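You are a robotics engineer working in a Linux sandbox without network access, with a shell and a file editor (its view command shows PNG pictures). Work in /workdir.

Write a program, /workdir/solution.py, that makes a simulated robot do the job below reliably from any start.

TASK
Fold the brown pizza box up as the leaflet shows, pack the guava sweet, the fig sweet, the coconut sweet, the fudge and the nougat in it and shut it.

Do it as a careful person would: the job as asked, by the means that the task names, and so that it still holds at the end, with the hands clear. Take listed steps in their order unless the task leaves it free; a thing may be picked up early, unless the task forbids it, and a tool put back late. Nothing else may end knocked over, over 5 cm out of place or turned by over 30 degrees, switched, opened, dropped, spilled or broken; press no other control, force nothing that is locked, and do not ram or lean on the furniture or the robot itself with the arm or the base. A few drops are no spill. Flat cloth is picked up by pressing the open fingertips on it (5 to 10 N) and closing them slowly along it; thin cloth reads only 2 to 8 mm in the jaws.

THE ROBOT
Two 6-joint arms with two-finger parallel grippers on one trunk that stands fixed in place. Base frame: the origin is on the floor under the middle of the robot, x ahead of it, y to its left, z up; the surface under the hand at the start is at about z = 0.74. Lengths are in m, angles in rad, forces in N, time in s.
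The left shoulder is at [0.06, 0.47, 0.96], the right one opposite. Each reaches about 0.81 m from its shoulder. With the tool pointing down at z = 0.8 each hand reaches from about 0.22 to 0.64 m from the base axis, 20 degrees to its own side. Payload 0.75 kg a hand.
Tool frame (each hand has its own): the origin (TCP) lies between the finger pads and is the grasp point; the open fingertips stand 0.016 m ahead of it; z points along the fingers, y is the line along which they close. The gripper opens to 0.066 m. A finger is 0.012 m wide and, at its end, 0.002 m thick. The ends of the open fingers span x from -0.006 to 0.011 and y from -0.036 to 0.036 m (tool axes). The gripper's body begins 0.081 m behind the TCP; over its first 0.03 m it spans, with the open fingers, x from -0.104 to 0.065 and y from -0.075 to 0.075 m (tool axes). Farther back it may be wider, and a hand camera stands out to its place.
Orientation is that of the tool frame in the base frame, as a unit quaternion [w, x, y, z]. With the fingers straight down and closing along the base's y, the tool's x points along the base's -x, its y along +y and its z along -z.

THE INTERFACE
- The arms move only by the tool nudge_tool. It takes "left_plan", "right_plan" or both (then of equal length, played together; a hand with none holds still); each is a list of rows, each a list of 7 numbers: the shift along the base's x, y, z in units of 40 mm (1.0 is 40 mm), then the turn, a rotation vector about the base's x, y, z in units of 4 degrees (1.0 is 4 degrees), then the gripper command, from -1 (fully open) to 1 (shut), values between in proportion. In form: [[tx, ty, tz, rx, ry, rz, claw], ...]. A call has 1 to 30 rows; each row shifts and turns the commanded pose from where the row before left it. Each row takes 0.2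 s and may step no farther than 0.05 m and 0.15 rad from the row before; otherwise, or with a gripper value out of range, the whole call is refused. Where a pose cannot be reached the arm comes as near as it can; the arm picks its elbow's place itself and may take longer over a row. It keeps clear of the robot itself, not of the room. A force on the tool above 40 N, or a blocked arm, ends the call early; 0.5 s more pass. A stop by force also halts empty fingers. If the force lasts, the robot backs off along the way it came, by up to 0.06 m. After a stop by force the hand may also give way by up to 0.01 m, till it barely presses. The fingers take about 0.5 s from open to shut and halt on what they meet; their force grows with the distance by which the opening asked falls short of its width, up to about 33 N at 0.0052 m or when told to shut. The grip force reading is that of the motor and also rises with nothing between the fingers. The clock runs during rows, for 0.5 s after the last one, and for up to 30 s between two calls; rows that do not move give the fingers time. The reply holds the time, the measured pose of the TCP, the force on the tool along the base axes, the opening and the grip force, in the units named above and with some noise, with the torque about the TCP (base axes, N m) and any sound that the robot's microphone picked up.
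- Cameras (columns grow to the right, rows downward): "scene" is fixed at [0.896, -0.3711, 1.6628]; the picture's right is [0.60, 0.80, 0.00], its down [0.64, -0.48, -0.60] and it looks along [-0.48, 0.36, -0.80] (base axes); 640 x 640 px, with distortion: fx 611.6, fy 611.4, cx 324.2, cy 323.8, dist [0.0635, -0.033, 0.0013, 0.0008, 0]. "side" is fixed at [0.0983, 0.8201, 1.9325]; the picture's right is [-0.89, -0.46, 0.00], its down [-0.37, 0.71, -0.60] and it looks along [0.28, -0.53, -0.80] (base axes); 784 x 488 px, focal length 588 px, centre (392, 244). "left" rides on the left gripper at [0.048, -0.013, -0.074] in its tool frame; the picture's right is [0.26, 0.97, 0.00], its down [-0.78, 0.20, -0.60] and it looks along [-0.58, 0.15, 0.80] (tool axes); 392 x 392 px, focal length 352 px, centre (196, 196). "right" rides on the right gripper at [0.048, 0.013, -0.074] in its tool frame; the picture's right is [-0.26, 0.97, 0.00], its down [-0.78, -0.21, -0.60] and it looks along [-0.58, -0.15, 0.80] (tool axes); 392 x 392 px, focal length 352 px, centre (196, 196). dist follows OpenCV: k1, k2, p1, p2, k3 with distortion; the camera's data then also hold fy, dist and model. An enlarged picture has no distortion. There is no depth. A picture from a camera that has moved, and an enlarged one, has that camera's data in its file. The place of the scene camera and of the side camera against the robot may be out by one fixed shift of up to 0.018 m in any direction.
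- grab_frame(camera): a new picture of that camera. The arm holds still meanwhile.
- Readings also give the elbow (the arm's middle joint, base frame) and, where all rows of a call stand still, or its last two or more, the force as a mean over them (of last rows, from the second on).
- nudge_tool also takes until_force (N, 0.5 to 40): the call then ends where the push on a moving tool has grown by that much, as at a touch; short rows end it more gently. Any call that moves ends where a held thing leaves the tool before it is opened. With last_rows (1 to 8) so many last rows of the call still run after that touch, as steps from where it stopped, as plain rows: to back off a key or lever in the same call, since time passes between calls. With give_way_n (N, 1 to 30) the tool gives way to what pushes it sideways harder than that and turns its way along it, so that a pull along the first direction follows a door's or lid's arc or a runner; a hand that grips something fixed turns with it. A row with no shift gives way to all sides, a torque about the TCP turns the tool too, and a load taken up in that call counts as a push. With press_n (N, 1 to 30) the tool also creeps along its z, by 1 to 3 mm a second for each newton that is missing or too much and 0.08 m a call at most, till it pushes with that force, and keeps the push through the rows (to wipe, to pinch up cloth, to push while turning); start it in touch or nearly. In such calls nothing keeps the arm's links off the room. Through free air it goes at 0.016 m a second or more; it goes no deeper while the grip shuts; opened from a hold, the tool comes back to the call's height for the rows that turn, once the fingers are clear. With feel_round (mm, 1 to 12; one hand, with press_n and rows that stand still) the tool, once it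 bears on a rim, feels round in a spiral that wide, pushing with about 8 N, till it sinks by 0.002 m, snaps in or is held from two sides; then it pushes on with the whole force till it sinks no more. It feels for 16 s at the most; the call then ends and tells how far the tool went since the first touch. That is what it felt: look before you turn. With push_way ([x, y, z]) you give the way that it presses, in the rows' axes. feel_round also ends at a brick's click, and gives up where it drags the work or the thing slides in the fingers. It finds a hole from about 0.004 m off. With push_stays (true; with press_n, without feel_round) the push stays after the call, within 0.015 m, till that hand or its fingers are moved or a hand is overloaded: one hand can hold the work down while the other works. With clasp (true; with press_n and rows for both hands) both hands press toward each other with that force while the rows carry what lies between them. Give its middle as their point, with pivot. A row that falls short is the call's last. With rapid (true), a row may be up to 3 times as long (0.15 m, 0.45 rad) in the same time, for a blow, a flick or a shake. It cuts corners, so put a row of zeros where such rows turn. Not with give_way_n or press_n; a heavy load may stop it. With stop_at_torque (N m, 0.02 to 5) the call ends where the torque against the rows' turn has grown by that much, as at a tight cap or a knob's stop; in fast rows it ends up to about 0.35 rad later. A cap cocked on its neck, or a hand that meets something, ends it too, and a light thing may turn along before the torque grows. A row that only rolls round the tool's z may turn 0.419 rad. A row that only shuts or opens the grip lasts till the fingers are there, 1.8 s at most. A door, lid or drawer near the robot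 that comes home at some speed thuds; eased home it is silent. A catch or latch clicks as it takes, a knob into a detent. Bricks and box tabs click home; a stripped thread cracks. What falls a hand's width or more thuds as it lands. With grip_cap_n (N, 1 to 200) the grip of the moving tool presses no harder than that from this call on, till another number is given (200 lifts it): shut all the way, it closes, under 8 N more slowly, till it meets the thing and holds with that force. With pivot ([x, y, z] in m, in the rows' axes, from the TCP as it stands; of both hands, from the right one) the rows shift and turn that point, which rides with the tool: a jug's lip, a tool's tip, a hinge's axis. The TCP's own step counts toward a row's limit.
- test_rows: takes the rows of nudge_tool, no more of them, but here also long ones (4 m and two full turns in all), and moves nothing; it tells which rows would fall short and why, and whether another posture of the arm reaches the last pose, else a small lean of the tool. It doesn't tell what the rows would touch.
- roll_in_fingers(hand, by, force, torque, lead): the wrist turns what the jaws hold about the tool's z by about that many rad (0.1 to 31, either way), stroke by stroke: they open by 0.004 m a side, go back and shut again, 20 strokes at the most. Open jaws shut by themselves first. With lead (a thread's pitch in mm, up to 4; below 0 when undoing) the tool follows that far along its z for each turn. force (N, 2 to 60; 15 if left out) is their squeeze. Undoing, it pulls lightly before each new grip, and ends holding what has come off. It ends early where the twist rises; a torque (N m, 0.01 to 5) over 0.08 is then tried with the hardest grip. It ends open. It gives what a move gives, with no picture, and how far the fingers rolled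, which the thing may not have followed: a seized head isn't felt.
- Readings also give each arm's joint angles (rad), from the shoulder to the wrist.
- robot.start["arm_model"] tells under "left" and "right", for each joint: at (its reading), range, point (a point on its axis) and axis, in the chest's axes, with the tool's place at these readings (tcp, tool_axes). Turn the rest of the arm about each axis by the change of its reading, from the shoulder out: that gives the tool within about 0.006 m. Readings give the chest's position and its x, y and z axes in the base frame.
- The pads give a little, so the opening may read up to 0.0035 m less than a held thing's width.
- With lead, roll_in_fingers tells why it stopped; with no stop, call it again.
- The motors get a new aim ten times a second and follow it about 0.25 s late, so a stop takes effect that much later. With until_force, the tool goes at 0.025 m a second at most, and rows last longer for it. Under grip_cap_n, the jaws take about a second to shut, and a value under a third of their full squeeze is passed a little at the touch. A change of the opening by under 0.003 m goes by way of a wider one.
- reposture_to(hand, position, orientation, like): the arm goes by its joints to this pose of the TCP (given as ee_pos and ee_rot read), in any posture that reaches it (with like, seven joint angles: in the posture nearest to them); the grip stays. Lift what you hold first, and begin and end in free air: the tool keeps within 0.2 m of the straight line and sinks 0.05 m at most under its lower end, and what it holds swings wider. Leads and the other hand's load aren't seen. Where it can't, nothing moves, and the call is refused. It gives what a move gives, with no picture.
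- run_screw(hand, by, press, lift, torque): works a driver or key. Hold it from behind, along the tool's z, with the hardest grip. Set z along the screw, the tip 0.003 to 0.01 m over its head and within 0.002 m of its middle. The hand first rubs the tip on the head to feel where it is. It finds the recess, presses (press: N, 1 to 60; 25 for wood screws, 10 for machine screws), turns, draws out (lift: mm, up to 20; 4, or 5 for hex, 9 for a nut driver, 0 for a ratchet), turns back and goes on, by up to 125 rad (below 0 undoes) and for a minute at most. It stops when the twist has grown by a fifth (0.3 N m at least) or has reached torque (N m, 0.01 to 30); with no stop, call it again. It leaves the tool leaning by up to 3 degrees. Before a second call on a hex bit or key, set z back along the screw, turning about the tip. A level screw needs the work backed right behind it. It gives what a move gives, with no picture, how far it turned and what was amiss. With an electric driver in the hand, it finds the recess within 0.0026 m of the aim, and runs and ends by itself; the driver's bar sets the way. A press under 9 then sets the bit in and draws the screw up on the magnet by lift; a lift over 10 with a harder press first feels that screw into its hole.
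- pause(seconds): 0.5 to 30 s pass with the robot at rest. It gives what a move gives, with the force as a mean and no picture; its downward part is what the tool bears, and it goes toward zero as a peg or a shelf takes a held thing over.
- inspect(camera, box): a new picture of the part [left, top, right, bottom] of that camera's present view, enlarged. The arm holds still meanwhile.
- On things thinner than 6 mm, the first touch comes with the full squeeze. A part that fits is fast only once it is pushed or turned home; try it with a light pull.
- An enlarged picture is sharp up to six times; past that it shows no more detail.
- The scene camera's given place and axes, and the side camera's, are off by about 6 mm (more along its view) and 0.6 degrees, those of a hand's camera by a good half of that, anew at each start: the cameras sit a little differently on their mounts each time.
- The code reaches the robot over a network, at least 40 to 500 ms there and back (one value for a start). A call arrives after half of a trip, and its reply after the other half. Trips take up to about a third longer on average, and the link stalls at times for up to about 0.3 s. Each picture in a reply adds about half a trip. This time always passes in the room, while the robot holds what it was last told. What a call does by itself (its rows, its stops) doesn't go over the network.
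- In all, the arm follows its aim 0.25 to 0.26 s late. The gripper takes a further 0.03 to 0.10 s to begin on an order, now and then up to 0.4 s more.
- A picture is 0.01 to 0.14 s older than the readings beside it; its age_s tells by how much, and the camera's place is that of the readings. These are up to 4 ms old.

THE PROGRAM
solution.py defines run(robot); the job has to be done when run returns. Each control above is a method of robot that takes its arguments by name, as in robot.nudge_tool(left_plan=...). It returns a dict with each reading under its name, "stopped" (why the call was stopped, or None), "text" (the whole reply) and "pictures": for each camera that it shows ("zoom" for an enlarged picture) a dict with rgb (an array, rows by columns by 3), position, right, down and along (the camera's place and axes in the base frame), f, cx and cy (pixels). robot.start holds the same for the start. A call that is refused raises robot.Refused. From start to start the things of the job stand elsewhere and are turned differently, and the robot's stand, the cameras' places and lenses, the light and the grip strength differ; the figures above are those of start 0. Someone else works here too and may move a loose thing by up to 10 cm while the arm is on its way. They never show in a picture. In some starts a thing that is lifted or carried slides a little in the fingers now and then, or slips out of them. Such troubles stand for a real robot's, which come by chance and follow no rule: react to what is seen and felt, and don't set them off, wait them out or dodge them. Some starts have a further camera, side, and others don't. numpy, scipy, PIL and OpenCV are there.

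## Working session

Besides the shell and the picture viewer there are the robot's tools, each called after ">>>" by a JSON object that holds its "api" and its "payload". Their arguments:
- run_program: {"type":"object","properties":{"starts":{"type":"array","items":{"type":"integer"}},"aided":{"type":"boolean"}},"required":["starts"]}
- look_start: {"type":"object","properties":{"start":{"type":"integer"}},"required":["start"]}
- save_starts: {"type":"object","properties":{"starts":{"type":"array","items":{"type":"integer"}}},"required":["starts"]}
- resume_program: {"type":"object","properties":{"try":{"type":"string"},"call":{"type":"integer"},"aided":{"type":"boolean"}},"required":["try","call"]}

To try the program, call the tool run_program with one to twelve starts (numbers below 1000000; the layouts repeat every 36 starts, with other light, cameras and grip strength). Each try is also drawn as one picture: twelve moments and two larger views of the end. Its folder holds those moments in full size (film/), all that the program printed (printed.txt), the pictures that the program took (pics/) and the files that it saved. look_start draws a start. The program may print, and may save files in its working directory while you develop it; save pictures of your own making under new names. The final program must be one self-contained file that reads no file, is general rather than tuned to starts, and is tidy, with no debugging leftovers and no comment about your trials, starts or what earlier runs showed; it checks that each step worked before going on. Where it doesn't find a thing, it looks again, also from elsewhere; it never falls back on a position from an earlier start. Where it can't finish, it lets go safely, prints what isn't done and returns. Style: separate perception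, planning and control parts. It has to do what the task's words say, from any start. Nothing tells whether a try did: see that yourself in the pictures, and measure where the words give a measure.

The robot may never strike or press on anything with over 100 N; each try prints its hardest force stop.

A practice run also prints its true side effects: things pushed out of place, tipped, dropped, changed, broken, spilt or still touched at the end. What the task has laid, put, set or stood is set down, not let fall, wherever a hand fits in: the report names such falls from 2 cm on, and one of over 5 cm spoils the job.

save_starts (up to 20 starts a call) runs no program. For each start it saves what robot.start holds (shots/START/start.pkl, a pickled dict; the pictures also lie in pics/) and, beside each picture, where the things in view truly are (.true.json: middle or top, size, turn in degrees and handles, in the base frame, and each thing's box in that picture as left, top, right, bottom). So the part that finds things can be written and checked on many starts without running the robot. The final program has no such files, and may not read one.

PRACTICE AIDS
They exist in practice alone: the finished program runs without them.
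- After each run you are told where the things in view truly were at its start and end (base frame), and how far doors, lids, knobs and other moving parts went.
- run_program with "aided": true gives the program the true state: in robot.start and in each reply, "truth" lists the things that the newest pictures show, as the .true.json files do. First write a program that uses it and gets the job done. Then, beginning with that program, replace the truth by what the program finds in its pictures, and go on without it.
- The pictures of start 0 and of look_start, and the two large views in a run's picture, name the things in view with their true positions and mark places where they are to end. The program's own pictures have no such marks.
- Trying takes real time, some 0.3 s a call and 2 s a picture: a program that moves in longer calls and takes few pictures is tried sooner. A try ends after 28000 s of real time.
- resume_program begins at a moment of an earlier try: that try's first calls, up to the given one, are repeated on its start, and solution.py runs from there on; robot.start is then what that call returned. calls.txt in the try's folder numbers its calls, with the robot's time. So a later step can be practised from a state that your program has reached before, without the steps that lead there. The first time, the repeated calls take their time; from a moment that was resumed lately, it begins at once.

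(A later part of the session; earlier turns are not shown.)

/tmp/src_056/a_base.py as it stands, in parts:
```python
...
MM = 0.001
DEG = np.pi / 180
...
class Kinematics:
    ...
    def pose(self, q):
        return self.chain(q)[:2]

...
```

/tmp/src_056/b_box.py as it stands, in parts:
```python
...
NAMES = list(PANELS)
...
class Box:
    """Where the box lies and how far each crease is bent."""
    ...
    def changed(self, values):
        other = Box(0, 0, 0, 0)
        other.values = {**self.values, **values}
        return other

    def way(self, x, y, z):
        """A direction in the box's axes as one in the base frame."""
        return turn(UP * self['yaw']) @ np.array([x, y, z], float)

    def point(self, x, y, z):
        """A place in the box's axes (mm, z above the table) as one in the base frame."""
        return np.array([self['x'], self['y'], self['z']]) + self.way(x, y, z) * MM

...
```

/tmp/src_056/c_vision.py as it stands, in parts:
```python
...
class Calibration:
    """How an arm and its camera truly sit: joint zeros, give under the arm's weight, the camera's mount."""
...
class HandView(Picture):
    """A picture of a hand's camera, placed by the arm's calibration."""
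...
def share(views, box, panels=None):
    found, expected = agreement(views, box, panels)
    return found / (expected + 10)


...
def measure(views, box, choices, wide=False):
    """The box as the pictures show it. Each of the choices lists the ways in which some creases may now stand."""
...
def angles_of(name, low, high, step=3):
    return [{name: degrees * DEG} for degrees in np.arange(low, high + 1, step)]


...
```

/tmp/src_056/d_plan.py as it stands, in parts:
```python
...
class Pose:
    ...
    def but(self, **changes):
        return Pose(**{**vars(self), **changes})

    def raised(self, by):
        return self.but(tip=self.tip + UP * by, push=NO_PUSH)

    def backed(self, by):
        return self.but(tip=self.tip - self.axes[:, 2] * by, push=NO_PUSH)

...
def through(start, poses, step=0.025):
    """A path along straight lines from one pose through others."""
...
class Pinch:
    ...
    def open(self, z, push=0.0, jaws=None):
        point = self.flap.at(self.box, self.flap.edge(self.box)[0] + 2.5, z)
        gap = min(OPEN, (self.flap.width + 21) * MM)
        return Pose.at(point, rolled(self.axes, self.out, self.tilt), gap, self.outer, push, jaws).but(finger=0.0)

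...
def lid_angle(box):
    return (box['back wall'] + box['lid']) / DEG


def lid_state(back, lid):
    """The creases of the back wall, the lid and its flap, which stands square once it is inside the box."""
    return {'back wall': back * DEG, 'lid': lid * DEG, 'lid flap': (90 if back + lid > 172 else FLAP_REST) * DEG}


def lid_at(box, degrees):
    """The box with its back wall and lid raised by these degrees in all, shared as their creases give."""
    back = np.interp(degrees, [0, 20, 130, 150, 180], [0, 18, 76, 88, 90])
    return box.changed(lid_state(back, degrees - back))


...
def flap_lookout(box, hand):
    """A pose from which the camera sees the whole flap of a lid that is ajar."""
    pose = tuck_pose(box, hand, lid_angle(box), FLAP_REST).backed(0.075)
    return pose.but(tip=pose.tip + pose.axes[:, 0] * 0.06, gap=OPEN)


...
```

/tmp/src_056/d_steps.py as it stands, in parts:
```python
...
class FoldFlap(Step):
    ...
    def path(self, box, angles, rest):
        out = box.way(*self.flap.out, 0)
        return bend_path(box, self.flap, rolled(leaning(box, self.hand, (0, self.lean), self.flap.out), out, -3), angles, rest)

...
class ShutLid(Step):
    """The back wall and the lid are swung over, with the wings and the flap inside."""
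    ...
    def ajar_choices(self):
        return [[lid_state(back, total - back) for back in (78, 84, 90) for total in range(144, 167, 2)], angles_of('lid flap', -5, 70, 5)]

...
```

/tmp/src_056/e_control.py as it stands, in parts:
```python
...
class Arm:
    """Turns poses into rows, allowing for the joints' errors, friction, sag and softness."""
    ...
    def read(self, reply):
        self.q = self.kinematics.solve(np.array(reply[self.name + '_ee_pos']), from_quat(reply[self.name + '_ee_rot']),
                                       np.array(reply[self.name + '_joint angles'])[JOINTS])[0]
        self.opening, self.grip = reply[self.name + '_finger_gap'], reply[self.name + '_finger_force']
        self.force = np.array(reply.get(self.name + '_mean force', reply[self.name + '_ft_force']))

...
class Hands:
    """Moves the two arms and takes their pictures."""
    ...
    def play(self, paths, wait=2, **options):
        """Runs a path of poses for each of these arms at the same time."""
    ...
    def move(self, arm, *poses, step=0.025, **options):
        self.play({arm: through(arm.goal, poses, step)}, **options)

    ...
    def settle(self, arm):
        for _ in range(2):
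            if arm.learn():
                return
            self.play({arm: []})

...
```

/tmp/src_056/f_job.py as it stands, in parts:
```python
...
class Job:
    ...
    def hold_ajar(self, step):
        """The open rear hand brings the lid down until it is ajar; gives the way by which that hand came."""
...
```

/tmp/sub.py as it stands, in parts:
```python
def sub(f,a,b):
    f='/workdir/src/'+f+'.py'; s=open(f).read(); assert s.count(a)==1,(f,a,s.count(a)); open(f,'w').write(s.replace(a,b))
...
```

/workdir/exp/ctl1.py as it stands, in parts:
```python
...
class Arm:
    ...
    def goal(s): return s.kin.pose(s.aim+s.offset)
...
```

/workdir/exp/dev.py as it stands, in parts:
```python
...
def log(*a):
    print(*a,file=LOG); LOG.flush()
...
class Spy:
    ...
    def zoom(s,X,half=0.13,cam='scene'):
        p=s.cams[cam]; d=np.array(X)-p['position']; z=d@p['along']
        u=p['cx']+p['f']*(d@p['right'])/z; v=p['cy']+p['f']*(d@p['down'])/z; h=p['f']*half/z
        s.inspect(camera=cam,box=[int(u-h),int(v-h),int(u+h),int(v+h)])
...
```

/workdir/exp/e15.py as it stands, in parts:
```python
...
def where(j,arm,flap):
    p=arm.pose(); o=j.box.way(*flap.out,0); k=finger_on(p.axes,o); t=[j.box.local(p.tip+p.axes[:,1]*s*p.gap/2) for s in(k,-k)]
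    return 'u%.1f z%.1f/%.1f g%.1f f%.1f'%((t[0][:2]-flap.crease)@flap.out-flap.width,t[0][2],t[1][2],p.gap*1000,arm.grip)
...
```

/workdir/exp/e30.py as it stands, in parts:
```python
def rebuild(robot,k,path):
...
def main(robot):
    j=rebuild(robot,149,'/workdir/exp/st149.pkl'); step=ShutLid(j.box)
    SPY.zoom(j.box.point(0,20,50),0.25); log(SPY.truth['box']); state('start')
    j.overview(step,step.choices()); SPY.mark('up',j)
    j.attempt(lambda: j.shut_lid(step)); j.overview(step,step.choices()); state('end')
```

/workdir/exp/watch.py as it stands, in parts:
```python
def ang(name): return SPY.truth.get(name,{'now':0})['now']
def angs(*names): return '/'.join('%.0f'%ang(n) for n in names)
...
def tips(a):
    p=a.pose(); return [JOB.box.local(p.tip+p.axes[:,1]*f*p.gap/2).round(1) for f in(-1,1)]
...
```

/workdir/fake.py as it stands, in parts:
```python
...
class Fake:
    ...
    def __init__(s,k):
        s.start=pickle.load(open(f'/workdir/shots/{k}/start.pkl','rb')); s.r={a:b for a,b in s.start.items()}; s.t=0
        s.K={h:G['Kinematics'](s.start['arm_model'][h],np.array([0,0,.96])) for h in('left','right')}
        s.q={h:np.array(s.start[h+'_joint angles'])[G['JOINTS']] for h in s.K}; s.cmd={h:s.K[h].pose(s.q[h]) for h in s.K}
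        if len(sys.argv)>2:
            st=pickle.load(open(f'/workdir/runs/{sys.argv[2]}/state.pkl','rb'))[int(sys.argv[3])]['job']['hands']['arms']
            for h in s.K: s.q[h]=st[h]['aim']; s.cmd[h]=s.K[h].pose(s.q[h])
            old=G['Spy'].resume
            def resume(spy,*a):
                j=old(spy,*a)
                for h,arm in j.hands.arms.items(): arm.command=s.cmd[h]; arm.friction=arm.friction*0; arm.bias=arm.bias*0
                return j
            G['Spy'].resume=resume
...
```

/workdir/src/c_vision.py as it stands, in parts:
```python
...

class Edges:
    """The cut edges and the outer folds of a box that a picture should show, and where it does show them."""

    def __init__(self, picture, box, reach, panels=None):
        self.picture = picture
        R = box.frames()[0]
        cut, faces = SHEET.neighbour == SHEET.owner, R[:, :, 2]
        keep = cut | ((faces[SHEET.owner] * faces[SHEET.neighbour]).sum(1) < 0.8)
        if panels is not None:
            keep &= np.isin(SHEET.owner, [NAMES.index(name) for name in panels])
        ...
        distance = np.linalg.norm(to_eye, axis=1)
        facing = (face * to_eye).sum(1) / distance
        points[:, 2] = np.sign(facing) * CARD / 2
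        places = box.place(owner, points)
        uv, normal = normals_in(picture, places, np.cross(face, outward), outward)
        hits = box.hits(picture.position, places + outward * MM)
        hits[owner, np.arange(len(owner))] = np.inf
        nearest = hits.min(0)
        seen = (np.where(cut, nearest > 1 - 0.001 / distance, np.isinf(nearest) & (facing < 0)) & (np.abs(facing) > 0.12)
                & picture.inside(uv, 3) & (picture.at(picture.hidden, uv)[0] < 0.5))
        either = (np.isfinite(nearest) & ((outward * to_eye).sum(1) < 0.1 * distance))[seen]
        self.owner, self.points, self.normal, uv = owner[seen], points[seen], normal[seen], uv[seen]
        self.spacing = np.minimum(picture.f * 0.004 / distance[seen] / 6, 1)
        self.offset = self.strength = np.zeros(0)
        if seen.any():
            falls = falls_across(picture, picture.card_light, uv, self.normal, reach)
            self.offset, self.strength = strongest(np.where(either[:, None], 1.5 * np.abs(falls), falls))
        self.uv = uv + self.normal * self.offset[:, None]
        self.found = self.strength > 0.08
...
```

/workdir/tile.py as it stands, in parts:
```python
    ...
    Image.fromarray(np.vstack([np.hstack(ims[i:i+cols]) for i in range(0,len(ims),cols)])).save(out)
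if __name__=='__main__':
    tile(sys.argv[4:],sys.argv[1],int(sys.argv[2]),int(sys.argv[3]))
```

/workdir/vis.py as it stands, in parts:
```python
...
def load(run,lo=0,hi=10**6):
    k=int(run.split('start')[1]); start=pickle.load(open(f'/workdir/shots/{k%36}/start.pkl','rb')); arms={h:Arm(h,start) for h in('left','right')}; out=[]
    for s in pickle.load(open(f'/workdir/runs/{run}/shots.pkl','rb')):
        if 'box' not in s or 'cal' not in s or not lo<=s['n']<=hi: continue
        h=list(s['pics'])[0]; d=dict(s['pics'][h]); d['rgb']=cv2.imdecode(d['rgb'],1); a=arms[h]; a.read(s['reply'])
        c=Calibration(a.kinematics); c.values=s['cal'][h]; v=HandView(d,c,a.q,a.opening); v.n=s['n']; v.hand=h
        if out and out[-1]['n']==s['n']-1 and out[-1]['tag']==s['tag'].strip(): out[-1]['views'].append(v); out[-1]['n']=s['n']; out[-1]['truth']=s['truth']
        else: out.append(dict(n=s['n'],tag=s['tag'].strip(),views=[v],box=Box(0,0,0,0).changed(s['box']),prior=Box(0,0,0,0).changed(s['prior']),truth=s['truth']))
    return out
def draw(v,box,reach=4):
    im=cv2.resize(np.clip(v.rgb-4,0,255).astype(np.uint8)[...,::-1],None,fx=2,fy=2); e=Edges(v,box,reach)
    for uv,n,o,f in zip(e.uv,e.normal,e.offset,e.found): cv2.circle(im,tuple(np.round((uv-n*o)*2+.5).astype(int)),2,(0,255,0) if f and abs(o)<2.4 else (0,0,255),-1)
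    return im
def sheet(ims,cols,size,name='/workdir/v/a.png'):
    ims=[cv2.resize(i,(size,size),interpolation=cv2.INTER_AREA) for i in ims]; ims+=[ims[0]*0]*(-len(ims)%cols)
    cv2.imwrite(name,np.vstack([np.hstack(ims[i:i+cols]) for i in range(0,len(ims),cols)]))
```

View /workdir/v/a.png

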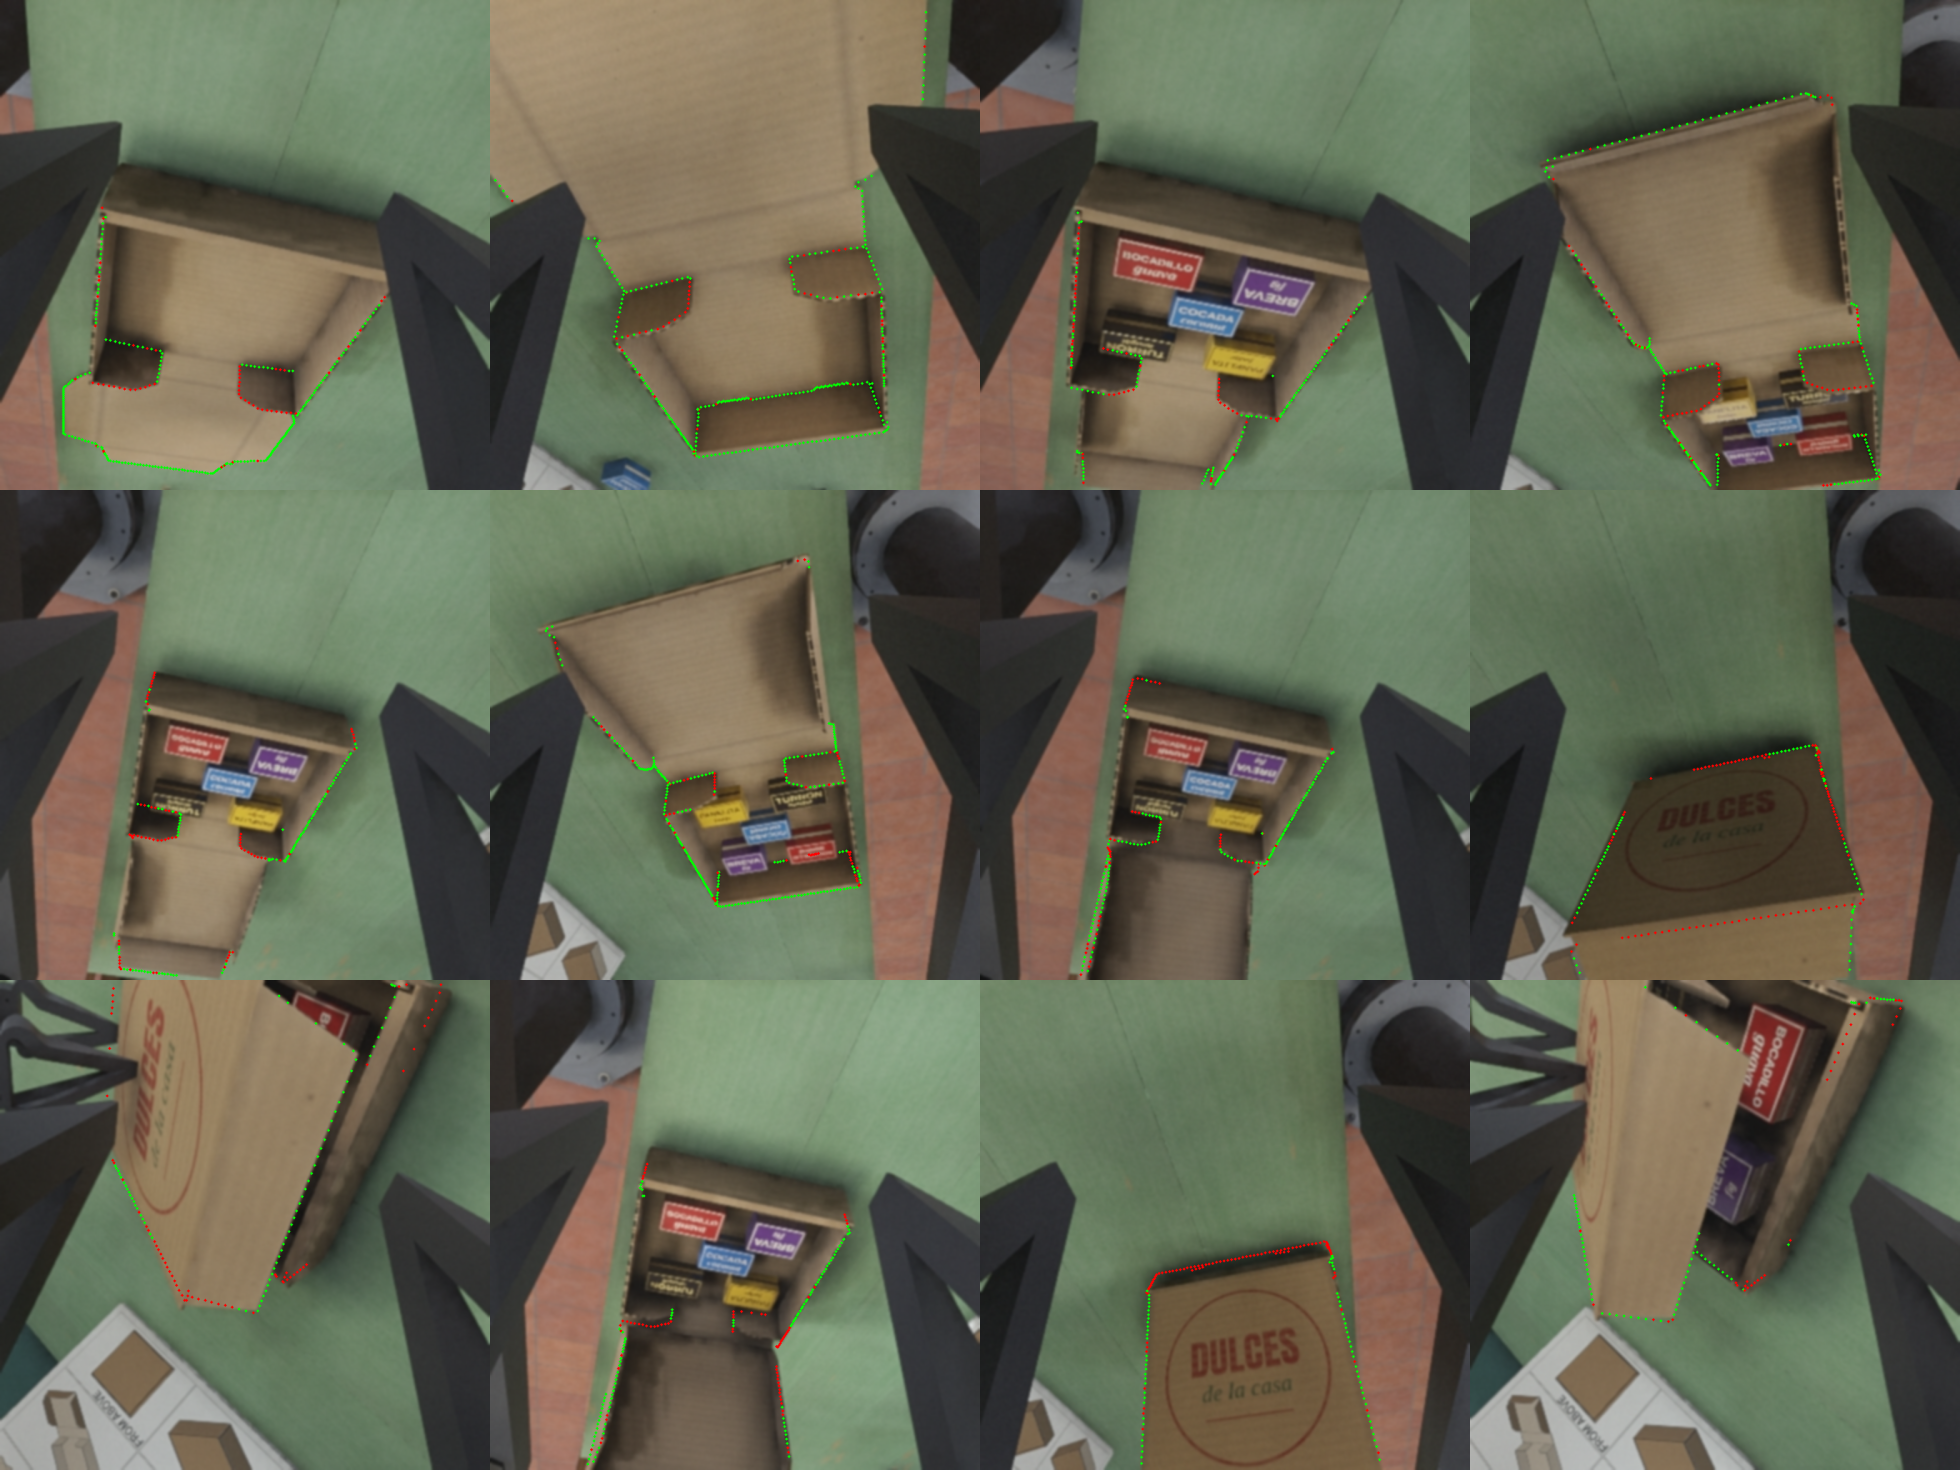

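```bash
cd /workdir; sed -n 1,58p src/c_vision.py; grep -n "^def against" -A28 src/d_plan.py; sed -n '/^def rebuild/,/^CH=/p' exp/e30.py > exp/rb.py; cat > exp/e31.py <<'EOF'
Hands.send=_send; Hands.play=_play
GAUGE=np.array([0.001,-0.0036])
def brief():
    return angs('back wall','lid','lid flap')
def trial(j,step,make,dy,dz,dl,bw=90):
    rear,front,hands=j.arms[step.hand],j.arms[step.holder],j.hands
    T=SPY.truth['box']; x,y=np.array(T['centre'][:2])+GAUGE; true=ang('back wall')+ang('lid'); was=brief()
    b=j.box.changed(dict(x=x,y=y+dy*MM,z=j.box['z']+dz*MM)).changed(lid_state(bw,true+dl-bw))
    tuck=make(b,front.name)[:-7]
    hands.move(front,tuck[0].backed(0.015)); hands.settle(front)
    tuck,forwards=through(front.goal,tuck[:1],0.006)+tuck,b.way(0,-1,0)
    rest=rear.goal.but(push=REAR)
    backs=[rest.but(push=rest.push+forwards*max(-pose.push@forwards,0)) for pose in tuck]
    hands.play({front:tuck,rear:backs},wait=0)
    T2=SPY.truth['box']; res=brief(); t=tips(front)
    hands.move(front,tuck[-1].raised(0.002),tuck[-1].raised(0.05).backed(0.06),tuck[-1].backed(0.13).raised(0.03),step=0.02,wait=0)
    log('TRIAL',SPY.n,make.__name__,'dy',dy,'dz',dz,'dl',dl,'bw',bw,'from',was,'->',res,'moved',(np.array(T2['centre'])-T['centre'])[:2]*1000,*[q[1:] for q in t],'after',brief(),SPY.truth['box']['centre'])
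    return ang('back wall')+ang('lid')<163
@guarded
def main(robot):
    global REAR
    j=rebuild(robot,149,'/workdir/exp/st149.pkl'); step=ShutLid(j.box)
    SPY.zoom(j.box.point(0,20,50),0.25); j.box=j.box.changed(dict(y=0.0155))
    j.hold_ajar(step); front=j.arms[step.holder]; REAR=j.arms[step.hand].goal.push
    j.hands.move(front,front.goal.backed(0.06),flap_lookout(j.box,front.name))
    for args in TRIALS:
        if not trial(j,step,*args): log('stuck'); break
old=_tuck_path
TRIALS=[(old,0,0,0),(old,-5,0,8),(old,-5,4,4),(old,-9,0,4),(old,-5,-4,4),(old,-5,0,4,80),(old,5,0,0),(old,0,4,0),(old,0,0,-6),(old,-9,4,0),(old,5,4,0),(old,0,0,10),(old,0,8,0)]
EOF
. ./S.sh; ./mk.sh $D exp/rb.py exp/e31.py
```

```text
# ---------------------------------------------------------------- perception

TABLE = 0.74
TABLE_TINT = np.array([-0.16, -0.23, 4.8])
OPEN = 0.066
FINGER = np.array([(7.9, 0.6, 16.2), (-1.7, 0.6, 16.2), (-16.3, 0.6, -53), (23.8, 25.9, -53), (7.9, 1.5, 16.2)]) * MM


def solid(mask):
    """A mask without its specks and thin lines."""
    return cv2.morphologyEx(mask.astype(np.uint8), cv2.MORPH_OPEN, np.ones((7, 7))) > 0


class Picture:
    """A picture without distortion, the colours that matter in it, and the camera's place."""

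    def __init__(self, data):
        rgb, self.f = np.ascontiguousarray(data['rgb']), float(data['f'])
        self.centre = np.array([data['cx'], data['cy']]) - 0.5
        if 'dist' in data:
            lens, plain = (np.array([[self.f, 0, self.centre[0]], [0, fy, self.centre[1]], [0, 0, 1]])
                           for fy in (data.get('fy', self.f), self.f))
            rgb = cv2.undistort(rgb, lens, np.array(data['dist'], float), None, plain)
        self.size = np.array(rgb.shape[1::-1])
        self.position = np.array(data['position'], float)
        self.axes = Rotation.from_matrix(np.stack([data['right'], data['down'], data['along']], 1)).as_matrix()
        self.rgb = cv2.GaussianBlur(rgb.astype(np.float32), (0, 0), 0.8) + 4
        smooth = cv2.GaussianBlur(self.rgb, (0, 0), 1.2)
        redness, blueness = np.log(smooth[..., 0] / smooth[..., 1]), np.log(smooth[..., 2] / smooth[..., 1])
        self.table = (redness < -0.04) & (blueness < -0.09)
        tint = np.dstack([redness, blueness, np.log(smooth.mean(2))])
        self.tint = tint - (np.median(tint[self.table], 0) if self.table.mean() > 0.02 else TABLE_TINT)
        floor = solid((self.tint @ [1, 0.8, 0] > 0.395) & (self.tint[..., 0] < 0.6) & (np.abs(self.tint[..., 1] - 0.05) < 0.1))
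        self.bare = self.table | floor
        self.card = ((redness > np.where(smooth[..., 0] < 85, 0.11, 0.03)) & (redness < 0.5) & (blueness < -0.09)
                     & (blueness > -0.6) & ~floor)
        self.card_light = np.log(np.maximum(self.rgb @ [2, -1, 0], 20)) - 0.7 * cv2.GaussianBlur(floor * 1.0, (0, 0), 1)
        self.hidden = cv2.dilate(solid(~self.bare & ~self.card).astype(np.uint8), np.ones((7, 7))) > 0
        self.fingers = np.zeros(self.hidden.shape, bool)

    def pixels(self, points):
        seen = (points - self.position) @ self.axes
        return self.centre + self.f * seen[..., :2] / np.maximum(seen[..., 2:], 1e-3)

    def inside(self, uv, margin=2):
        return ((uv >= margin) & (uv <= self.size - 1 - margin)).all(-1)

    def at(self, image, uv):
        uv = np.clip(uv, -1, 2000).astype(np.float32).reshape(-1, uv.shape[-2], 2)
        return cv2.remap(image.astype(np.float32), uv[..., 0], uv[..., 1], cv2.INTER_LINEAR,
                         borderMode=cv2.BORDER_REPLICATE)

    def outline(self, corners):
        return cv2.convexHull(np.clip(self.pixels(corners), -3000, 3000).astype(np.float32))[:, 0]

    def covered(self, bodies, margin):
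78:def against(box, name, spot, axes, gap=0.0, fingers=(-1, 1), force=0.0):
79-    """The pose in which fingers bear on a panel's outer face, with their tip at a spot of it (mm on the flat blank)."""
80-    index = NAMES.index(name)
81-    R, t = (part[index] for part in box.frames())
82-    finger = np.mean(fingers) * gap / 2
83-    tip = R @ (np.array([*spot, 0]) * MM) + t - axes[:, 1] * finger
84-    points = (tip + finger_outline(gap, fingers) @ axes.T - t) @ R
85-    over = SHEET.panel_at(points[:, :2]) == index
86-    depth = max(points[over, 2].max(initial=0.0), 0.0) + CARD / 2
87-    return Pose(tip - R[:, 2] * depth, axes, gap, R[:, 2] * force, finger)
88-
89-
90-YIELD, SET = 13.0, 0.6
91-
92-
93-def set_after(degrees):
94-    """The angle that a crease keeps after it was bent this far."""
95-    return SET * max(degrees - YIELD, 0)
96-
97-
98-def moment(length, degrees, rest):
99-    """What a crease of this length (mm) pushes back with, in N m, when it is bent from the angle it rests at."""
100-    return 2.1e-5 * length * max(degrees - max(rest, set_after(degrees)), 0)
101-
102-
103-class Flap:
104-    """A panel that is bent up from the table, and the place along its crease where a finger meets it (all in mm)."""
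105-
106-    def __init__(self, name, along, last=None):
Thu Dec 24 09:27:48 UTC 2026
```

>>> {"api": "resume_program", "payload": {"try": "056_start149", "call": 493, "aided": true}}

```text
start 149: the program ran to its end; ended at 1159 s after 48 calls; force stops 0; side effects: none; picture: runs/060_start149/film.png
truly, at the start (base frame, m): brown pizza box middle [0.42, 0.145, 0.741], turned 171.0 degrees; guava sweet middle [0.487, 0.506, 0.753], turned 39.0 degrees; brown pizza box inside top [0.42, 0.143, 0.743], turned 171.0 degrees; fig sweet middle [0.573, 0.326, 0.754], turned 175.0 degrees; coconut sweet middle [0.626, 0.254, 0.751], turned -77.0 degrees; fudge middle [0.572, -0.115, 0.752], turned -159.0 degrees; nougat middle [0.431, -0.278, 0.752], turned -150.0 degrees; brown pizza box inner wall middle [0.447, 0.318, 0.741], turned to 0.0 degrees (shut 90.0, open 0.0); brown pizza box lid middle [0.385, -0.089, 0.741], turned to 0.0 degrees (shut 90.0, open 0.0); brown pizza box wall top middle [0.443, 0.292, 0.741], turned to -0.0 degrees (shut 90.0, open 0.0); brown pizza box right lid wing middle [0.28, -0.076, 0.741], turned to 0.0 degrees (shut 90.0, open 0.0); brown pizza box front wall middle [0.438, 0.265, 0.741], turned to -0.0 degrees (shut 90.0, open 0.0); brown pizza box back wall middle [0.402, 0.026, 0.741], turned to -0.0 degrees (shut 90.0, open 0.0); brown pizza box right back ear middle [0.288, 0.043, 0.741], turned to 0.0 degrees (shut 90.0, open 0.0); brown pizza box left front ear middle [0.553, 0.249, 0.741], turned to -0.0 degrees (shut 90.0, open 0.0); brown pizza box lid flap middle [0.369, -0.198, 0.741], turned to 0.0 degrees (shut 90.0, open 0.0)
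truly, at the end (base frame, m): brown pizza box middle [0.377, 0.027, 0.741], turned 179.0 degrees; guava sweet middle [0.335, 0.07, 0.756], turned -1.0 degrees; brown pizza box inside top [0.377, 0.025, 0.743], turned 179.0 degrees; fig sweet middle [0.418, 0.068, 0.757], turned 179.0 degrees; coconut sweet middle [0.38, 0.022, 0.754], turned -1.0 degrees; fudge middle [0.42, -0.028, 0.755], turned 179.0 degrees; nougat middle [0.333, -0.029, 0.755], turned 180.0 degrees; brown pizza box back wall middle [0.376, -0.071, 0.766], turned to 86.6 degrees (shut 90.0, open 0.0); brown pizza box lid middle [0.376, 0.018, 0.805], turned to 83.8 degrees (shut 90.0, open 0.0); brown pizza box left back ear middle [0.44, -0.067, 0.765], turned to 89.4 degrees (shut 90.0, open 0.0); brown pizza box right back ear middle [0.311, -0.066, 0.765], turned to 89.4 degrees (shut 90.0, open 0.0); brown pizza box left lid wing middle [0.461, 0.023, 0.787], turned to 98.5 degrees (shut 90.0, open 0.0); brown pizza box right lid wing middle [0.293, 0.025, 0.787], turned to 99.3 degrees (shut 90.0, open 0.0); brown pizza box left side middle [0.468, 0.026, 0.766], turned to 90.1 degrees (shut 90.0, open 0.0); brown pizza box right side middle [0.285, 0.028, 0.766], turned to 90.0 degrees (shut 90.0, open 0.0); brown pizza box lid flap middle [0.377, 0.111, 0.8], turned to 90.7 degrees (shut 90.0, open 0.0)
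truly, parts that move: brown pizza box inner wall turns from 90 (shut) to 0 (open) degrees: 0 at the start, 0 to 91.5 on the way, 91.5 at the end; brown pizza box lid turns from 90 (shut) to 0 (open) degrees: 0 at the start, 0 to 90.4 on the way, 83.8 at the end; brown pizza box wall top turns from 90 (shut) to 0 (open) degrees: -0 at the start, -0 to 87.7 on the way, 87.7 at the end; brown pizza box right lid wing turns from 90 (shut) to 0 (open) degrees: 0 at the start, 0 to 101.6 on the way, 99.3 at the end; brown pizza box front wall turns from 90 (shut) to 0 (open) degrees: -0 at the start, -0 to 89.4 on the way, 89.4 at the end; brown pizza box back wall turns from 90 (shut) to 0 (open) degrees: -0 at the start, -0 to 90.5 on the way, 86.6 at the end; brown pizza box right back ear turns from 90 (shut) to 0 (open) degrees: 0 at the start, 0 to 90 on the way, 89.4 at the end; brown pizza box left front ear turns from 90 (shut) to 0 (open) degrees: -0 at the start, -0 to -0 on the way, -0 at the end
```

```bash
cd /workdir; cat $(ls -d runs/* | tail -1)/log.txt | cut -c1-230
```

```text
  LID hold_ #14 t1063 90/65/57/101/102 lid@ [ 8. 88.] at 374,16,-179 err 0,-3,-1 fl58
TRIAL 20 tuck_path dy 0 dz 0 dl 0 bw 90 from 90/65/57 -> 90/81/94 moved [-1.  1.] [-53.5  75.4] [-111.7   54.2] after 87/70/66 [0.373, 0.02, 0.741]
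TRIAL 25 tuck_path dy -5 dz 0 dl 8 bw 90 from 87/70/66 -> 85/73/107 moved [11. -9.] [-66.1  74.2] [-122.8   54.6] after 90/62/75 [0.38, 0.016, 0.741]
TRIAL 31 tuck_path dy -5 dz 4 dl 4 bw 90 from 90/62/75 -> 90/80/95 moved [-3.  6.] [-44.8  77.3] [-103.4   55.6] after 87/66/77 [0.377, 0.022, 0.741]
TRIAL 36 tuck_path dy -9 dz 0 dl 4 bw 90 from 87/66/77 -> 90/81/94 moved [-1.  1.] [-48.   73.5] [-106.3   52.1] after 86/68/77 [0.376, 0.023, 0.741]
TRIAL 42 tuck_path dy -5 dz -4 dl 4 bw 90 from 86/68/77 -> 87/88/90 moved [ 11. -16.] [-73.1  63. ] [-130.3   43.9] after 85/70/77 [0.379, 0.019, 0.741]
TRIAL 48 tuck_path dy -5 dz 0 dl 4 bw 80 from 85/70/77 -> 87/84/91 moved [-2.  8.] [-39.8  73.5] [-98.3  52.1] after 87/84/91 [0.377, 0.027, 0.741]
stuck
```

```bash
cd /workdir; cat /tmp/sub.py; python3 - <<'EOF'
exec(open('/tmp/sub.py').read())
sub('c_vision','''        seen = (np.where(cut, nearest > 1 - 0.001 / distance, np.isinf(nearest) & (facing < 0)) & (np.abs(facing) > 0.12)
''','''        rim = (owner == NAMES.index('wall top')) & ~cut & (facing < 0) & rolled_in(box) & RIM
        seen = (np.where(cut | rim, nearest > 1 - 0.001 / distance, np.isinf(nearest) & (facing < 0)) & (np.abs(facing) > 0.12)
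''')
sub('c_vision','''either = (np.isfinite(nearest) & (''','''either = (np.isfinite(nearest) & ~rim & (''')
sub('c_vision','''class Edges:
''','''RIM = True


def rolled_in(box):
    return box['front wall'] > 78 * DEG and box['wall top'] + box['inner wall'] > 150 * DEG


class Edges:
''')
EOF
cat > /tmp/aj.py <<'EOF'
import sys
exec(open('/workdir/vis.py').read())
RUNS=['040_start39','040_start57','045_start43','045_start52','045_start62','054_start133','054_start140','054_start142','055_start119','058_start149','059_start149']
def load2(run):
    k=int(run.split('start')[1]); f=f'/workdir/shots/{k}/start.pkl'
    start=pickle.load(open(f if os.path.exists(f) else f'/workdir/shots/{k%36}/start.pkl','rb')); arms={h:Arm(h,start) for h in('left','right')}; out=[]
    S=pickle.load(open(f'/workdir/runs/{run}/shots.pkl','rb')); last=None; gauge=None
    for s in S:
        if 'box' not in s or 'cal' not in s: continue
        b=Box(0,0,0,0).changed(s['box']); T=s['truth']
        if gauge is None and s['tag'].strip() in('overview','look') and 'box' in T: gauge=np.array([1,-3.6])*MM if k==149 else np.array([b['x'],b['y']])-T['box']['centre'][:2]
        if not rolled_in(b) or s['tag'].strip() not in('overview','ajar'): last=b; continue
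        h=list(s['pics'])[0]; d=dict(s['pics'][h]); d['rgb']=cv2.imdecode(d['rgb'],1); a=arms[h]; a.read(s['reply'])
        c=Calibration(a.kinematics); c.values=s['cal'][h]; v=HandView(d,c,a.q,a.opening)
        if out and out[-1]['n']==s['n']-1: out[-1]['views'].append(v); out[-1]['n']=s['n']
        else: out.append(dict(run=run,n=s['n'],tag=s['tag'].strip(),views=[v],box=b,prior=last or b,truth=T,gauge=gauge))
        last=b
    return out
def err(c,b):
    T=c['truth']; e=(np.array([b['x'],b['y']])-T['box']['centre'][:2]-c['gauge'])*1000
    tl=sum(T.get(n,{'now':0})['now'] for n in('back wall','lid'))
    return '%4.1f %4.1f L%3.0f/%3.0f(%+.0f) f%2.0f sh%.2f'%(*e,b['back wall']/DEG,b['lid']/DEG,lid_angle(b)-tl,b['lid flap']/DEG,share(c['views'],b))
if __name__=='__main__' and len(sys.argv)>1:
    ims=[]
    for run in RUNS[int(sys.argv[1])::2]:
        for c in load2(run):
            if c['tag']!='ajar': continue
            st=ShutLid(c['box']); p=lid_at(c['prior'],156); line=[run,'prior',err(c,p)]
            narrow=[[lid_state(89,t-89) for t in range(144,165,1)],angles_of('lid flap',50,80,5)]
            for RIM,ch in((False,st.ajar_choices()),(True,st.ajar_choices()),(True,narrow)):
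                b=measure(c['views'],p,ch); line+=['|',err(c,b)]
            print(*line,flush=True); ims.append(draw(c['views'][0],b))
    sheet(ims,6,326,'/workdir/v/aj%s.png'%sys.argv[1])
EOF
export OMP_NUM_THREADS=1 OPENBLAS_NUM_THREADS=1; (python3 /tmp/aj.py 0 > /tmp/o0 2>&1 & python3 /tmp/aj.py 1 > /tmp/o1 2>&1; wait); cat /tmp/o0 /tmp/o1; python3 -c "
import cv2,numpy as np; cv2.imwrite('/workdir/v/a.png',np.vstack([cv2.imread('/workdir/v/aj%d.png'%i) for i in(0,1)]))"
```

```text
def sub(f,a,b):
    f='/workdir/src/'+f+'.py'; s=open(f).read(); assert s.count(a)==1,(f,a,s.count(a)); open(f,'w').write(s.replace(a,b))
def span(f,a,b,new):
    f='/workdir/src/'+f+'.py'; s=open(f).read(); i=s.index(a); k=s.index(b,i) if b else len(s); open(f,'w').write(s[:i]+new+s[k:])
040_start39 prior  1.2 -1.4 L 88/ 68(+3) f58 sh0.22 |  2.4 -4.8 L 89/ 68(+3) f45 sh0.40 |  0.6  1.6 L 91/ 62(+0) f58 sh0.50 |  0.8  1.7 L 91/ 63(+0) f58 sh0.50
045_start43 prior  1.7 -1.4 L 88/ 68(+2) f58 sh0.41 |  0.5 -1.3 L 91/ 63(+0) f58 sh0.78 |  0.3 -1.0 L 91/ 63(+0) f58 sh0.65 |  0.1 -1.0 L 91/ 64(+0) f55 sh0.65
045_start62 prior  0.3 -0.9 L 88/ 68(+1) f58 sh0.45 | -1.2 -0.6 L 92/ 63(+0) f58 sh0.81 | -1.3 -0.6 L 92/ 63(+0) f57 sh0.76 | -1.4 -0.7 L 90/ 66(+1) f50 sh0.71
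054_start140 prior  1.0 -2.1 L 88/ 68(+6) f58 sh0.17 | -0.8 -0.1 L 91/ 60(+0) f55 sh0.57 | -0.3 -0.6 L 91/ 59(+0) f55 sh0.58 | -0.2 -0.6 L 90/ 60(+0) f55 sh0.60
055_start119 prior  2.4 -1.5 L 88/ 68(+7) f58 sh0.31 |  2.0 -1.4 L 90/ 60(+0) f58 sh0.47 |  2.0 -1.4 L 90/ 60(+0) f58 sh0.51 |  2.2 -1.4 L 89/ 60(+0) f58 sh0.48
059_start149 prior -1.0 -0.1 L 88/ 68(-0) f58 sh0.21 | -2.3 -5.2 L 90/ 70(+3) f35 sh0.52 | -3.0  1.3 L 91/ 66(+0) f58 sh0.51 | -3.0  1.3 L 91/ 66(+0) f57 sh0.53
040_start57 prior -0.4 -0.9 L 88/ 68(+4) f58 sh0.35 | -0.7  0.2 L 90/ 62(+0) f58 sh0.62 | -0.5  0.1 L 90/ 62(+0) f58 sh0.54 | -0.4  0.1 L 90/ 62(+0) f59 sh0.53
045_start52 prior  1.5 -0.7 L 88/ 68(+2) f58 sh0.40 | -0.1 -1.0 L 91/ 64(+0) f58 sh0.60 |  0.2 -1.3 L 91/ 63(+0) f58 sh0.65 |  0.1 -1.2 L 91/ 64(+0) f55 sh0.66
054_start133 prior  0.8 -0.1 L 88/ 68(+1) f58 sh0.28 | -0.9  1.9 L 91/ 64(+0) f60 sh0.59 | -0.7  2.1 L 90/ 65(+0) f60 sh0.48 | -1.4  2.2 L 90/ 65(+0) f60 sh0.53
054_start142 prior -1.8  0.4 L 88/ 68(-2) f58 sh0.16 | -2.5  1.9 L 91/ 68(+0) f55 sh0.65 | -5.8  3.4 L 91/ 66(-1) f58 sh0.65 | -5.9  3.5 L 90/ 68(-0) f55 sh0.63
058_start149 prior -1.1 -0.7 L 88/ 68(+0) f58 sh0.11 | -2.7 -5.4 L 91/ 68(+3) f40 sh0.47 | -3.7  1.0 L 91/ 65(+0) f55 sh0.54 | -4.0  1.0 L 90/ 67(+1) f50 sh0.51
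```

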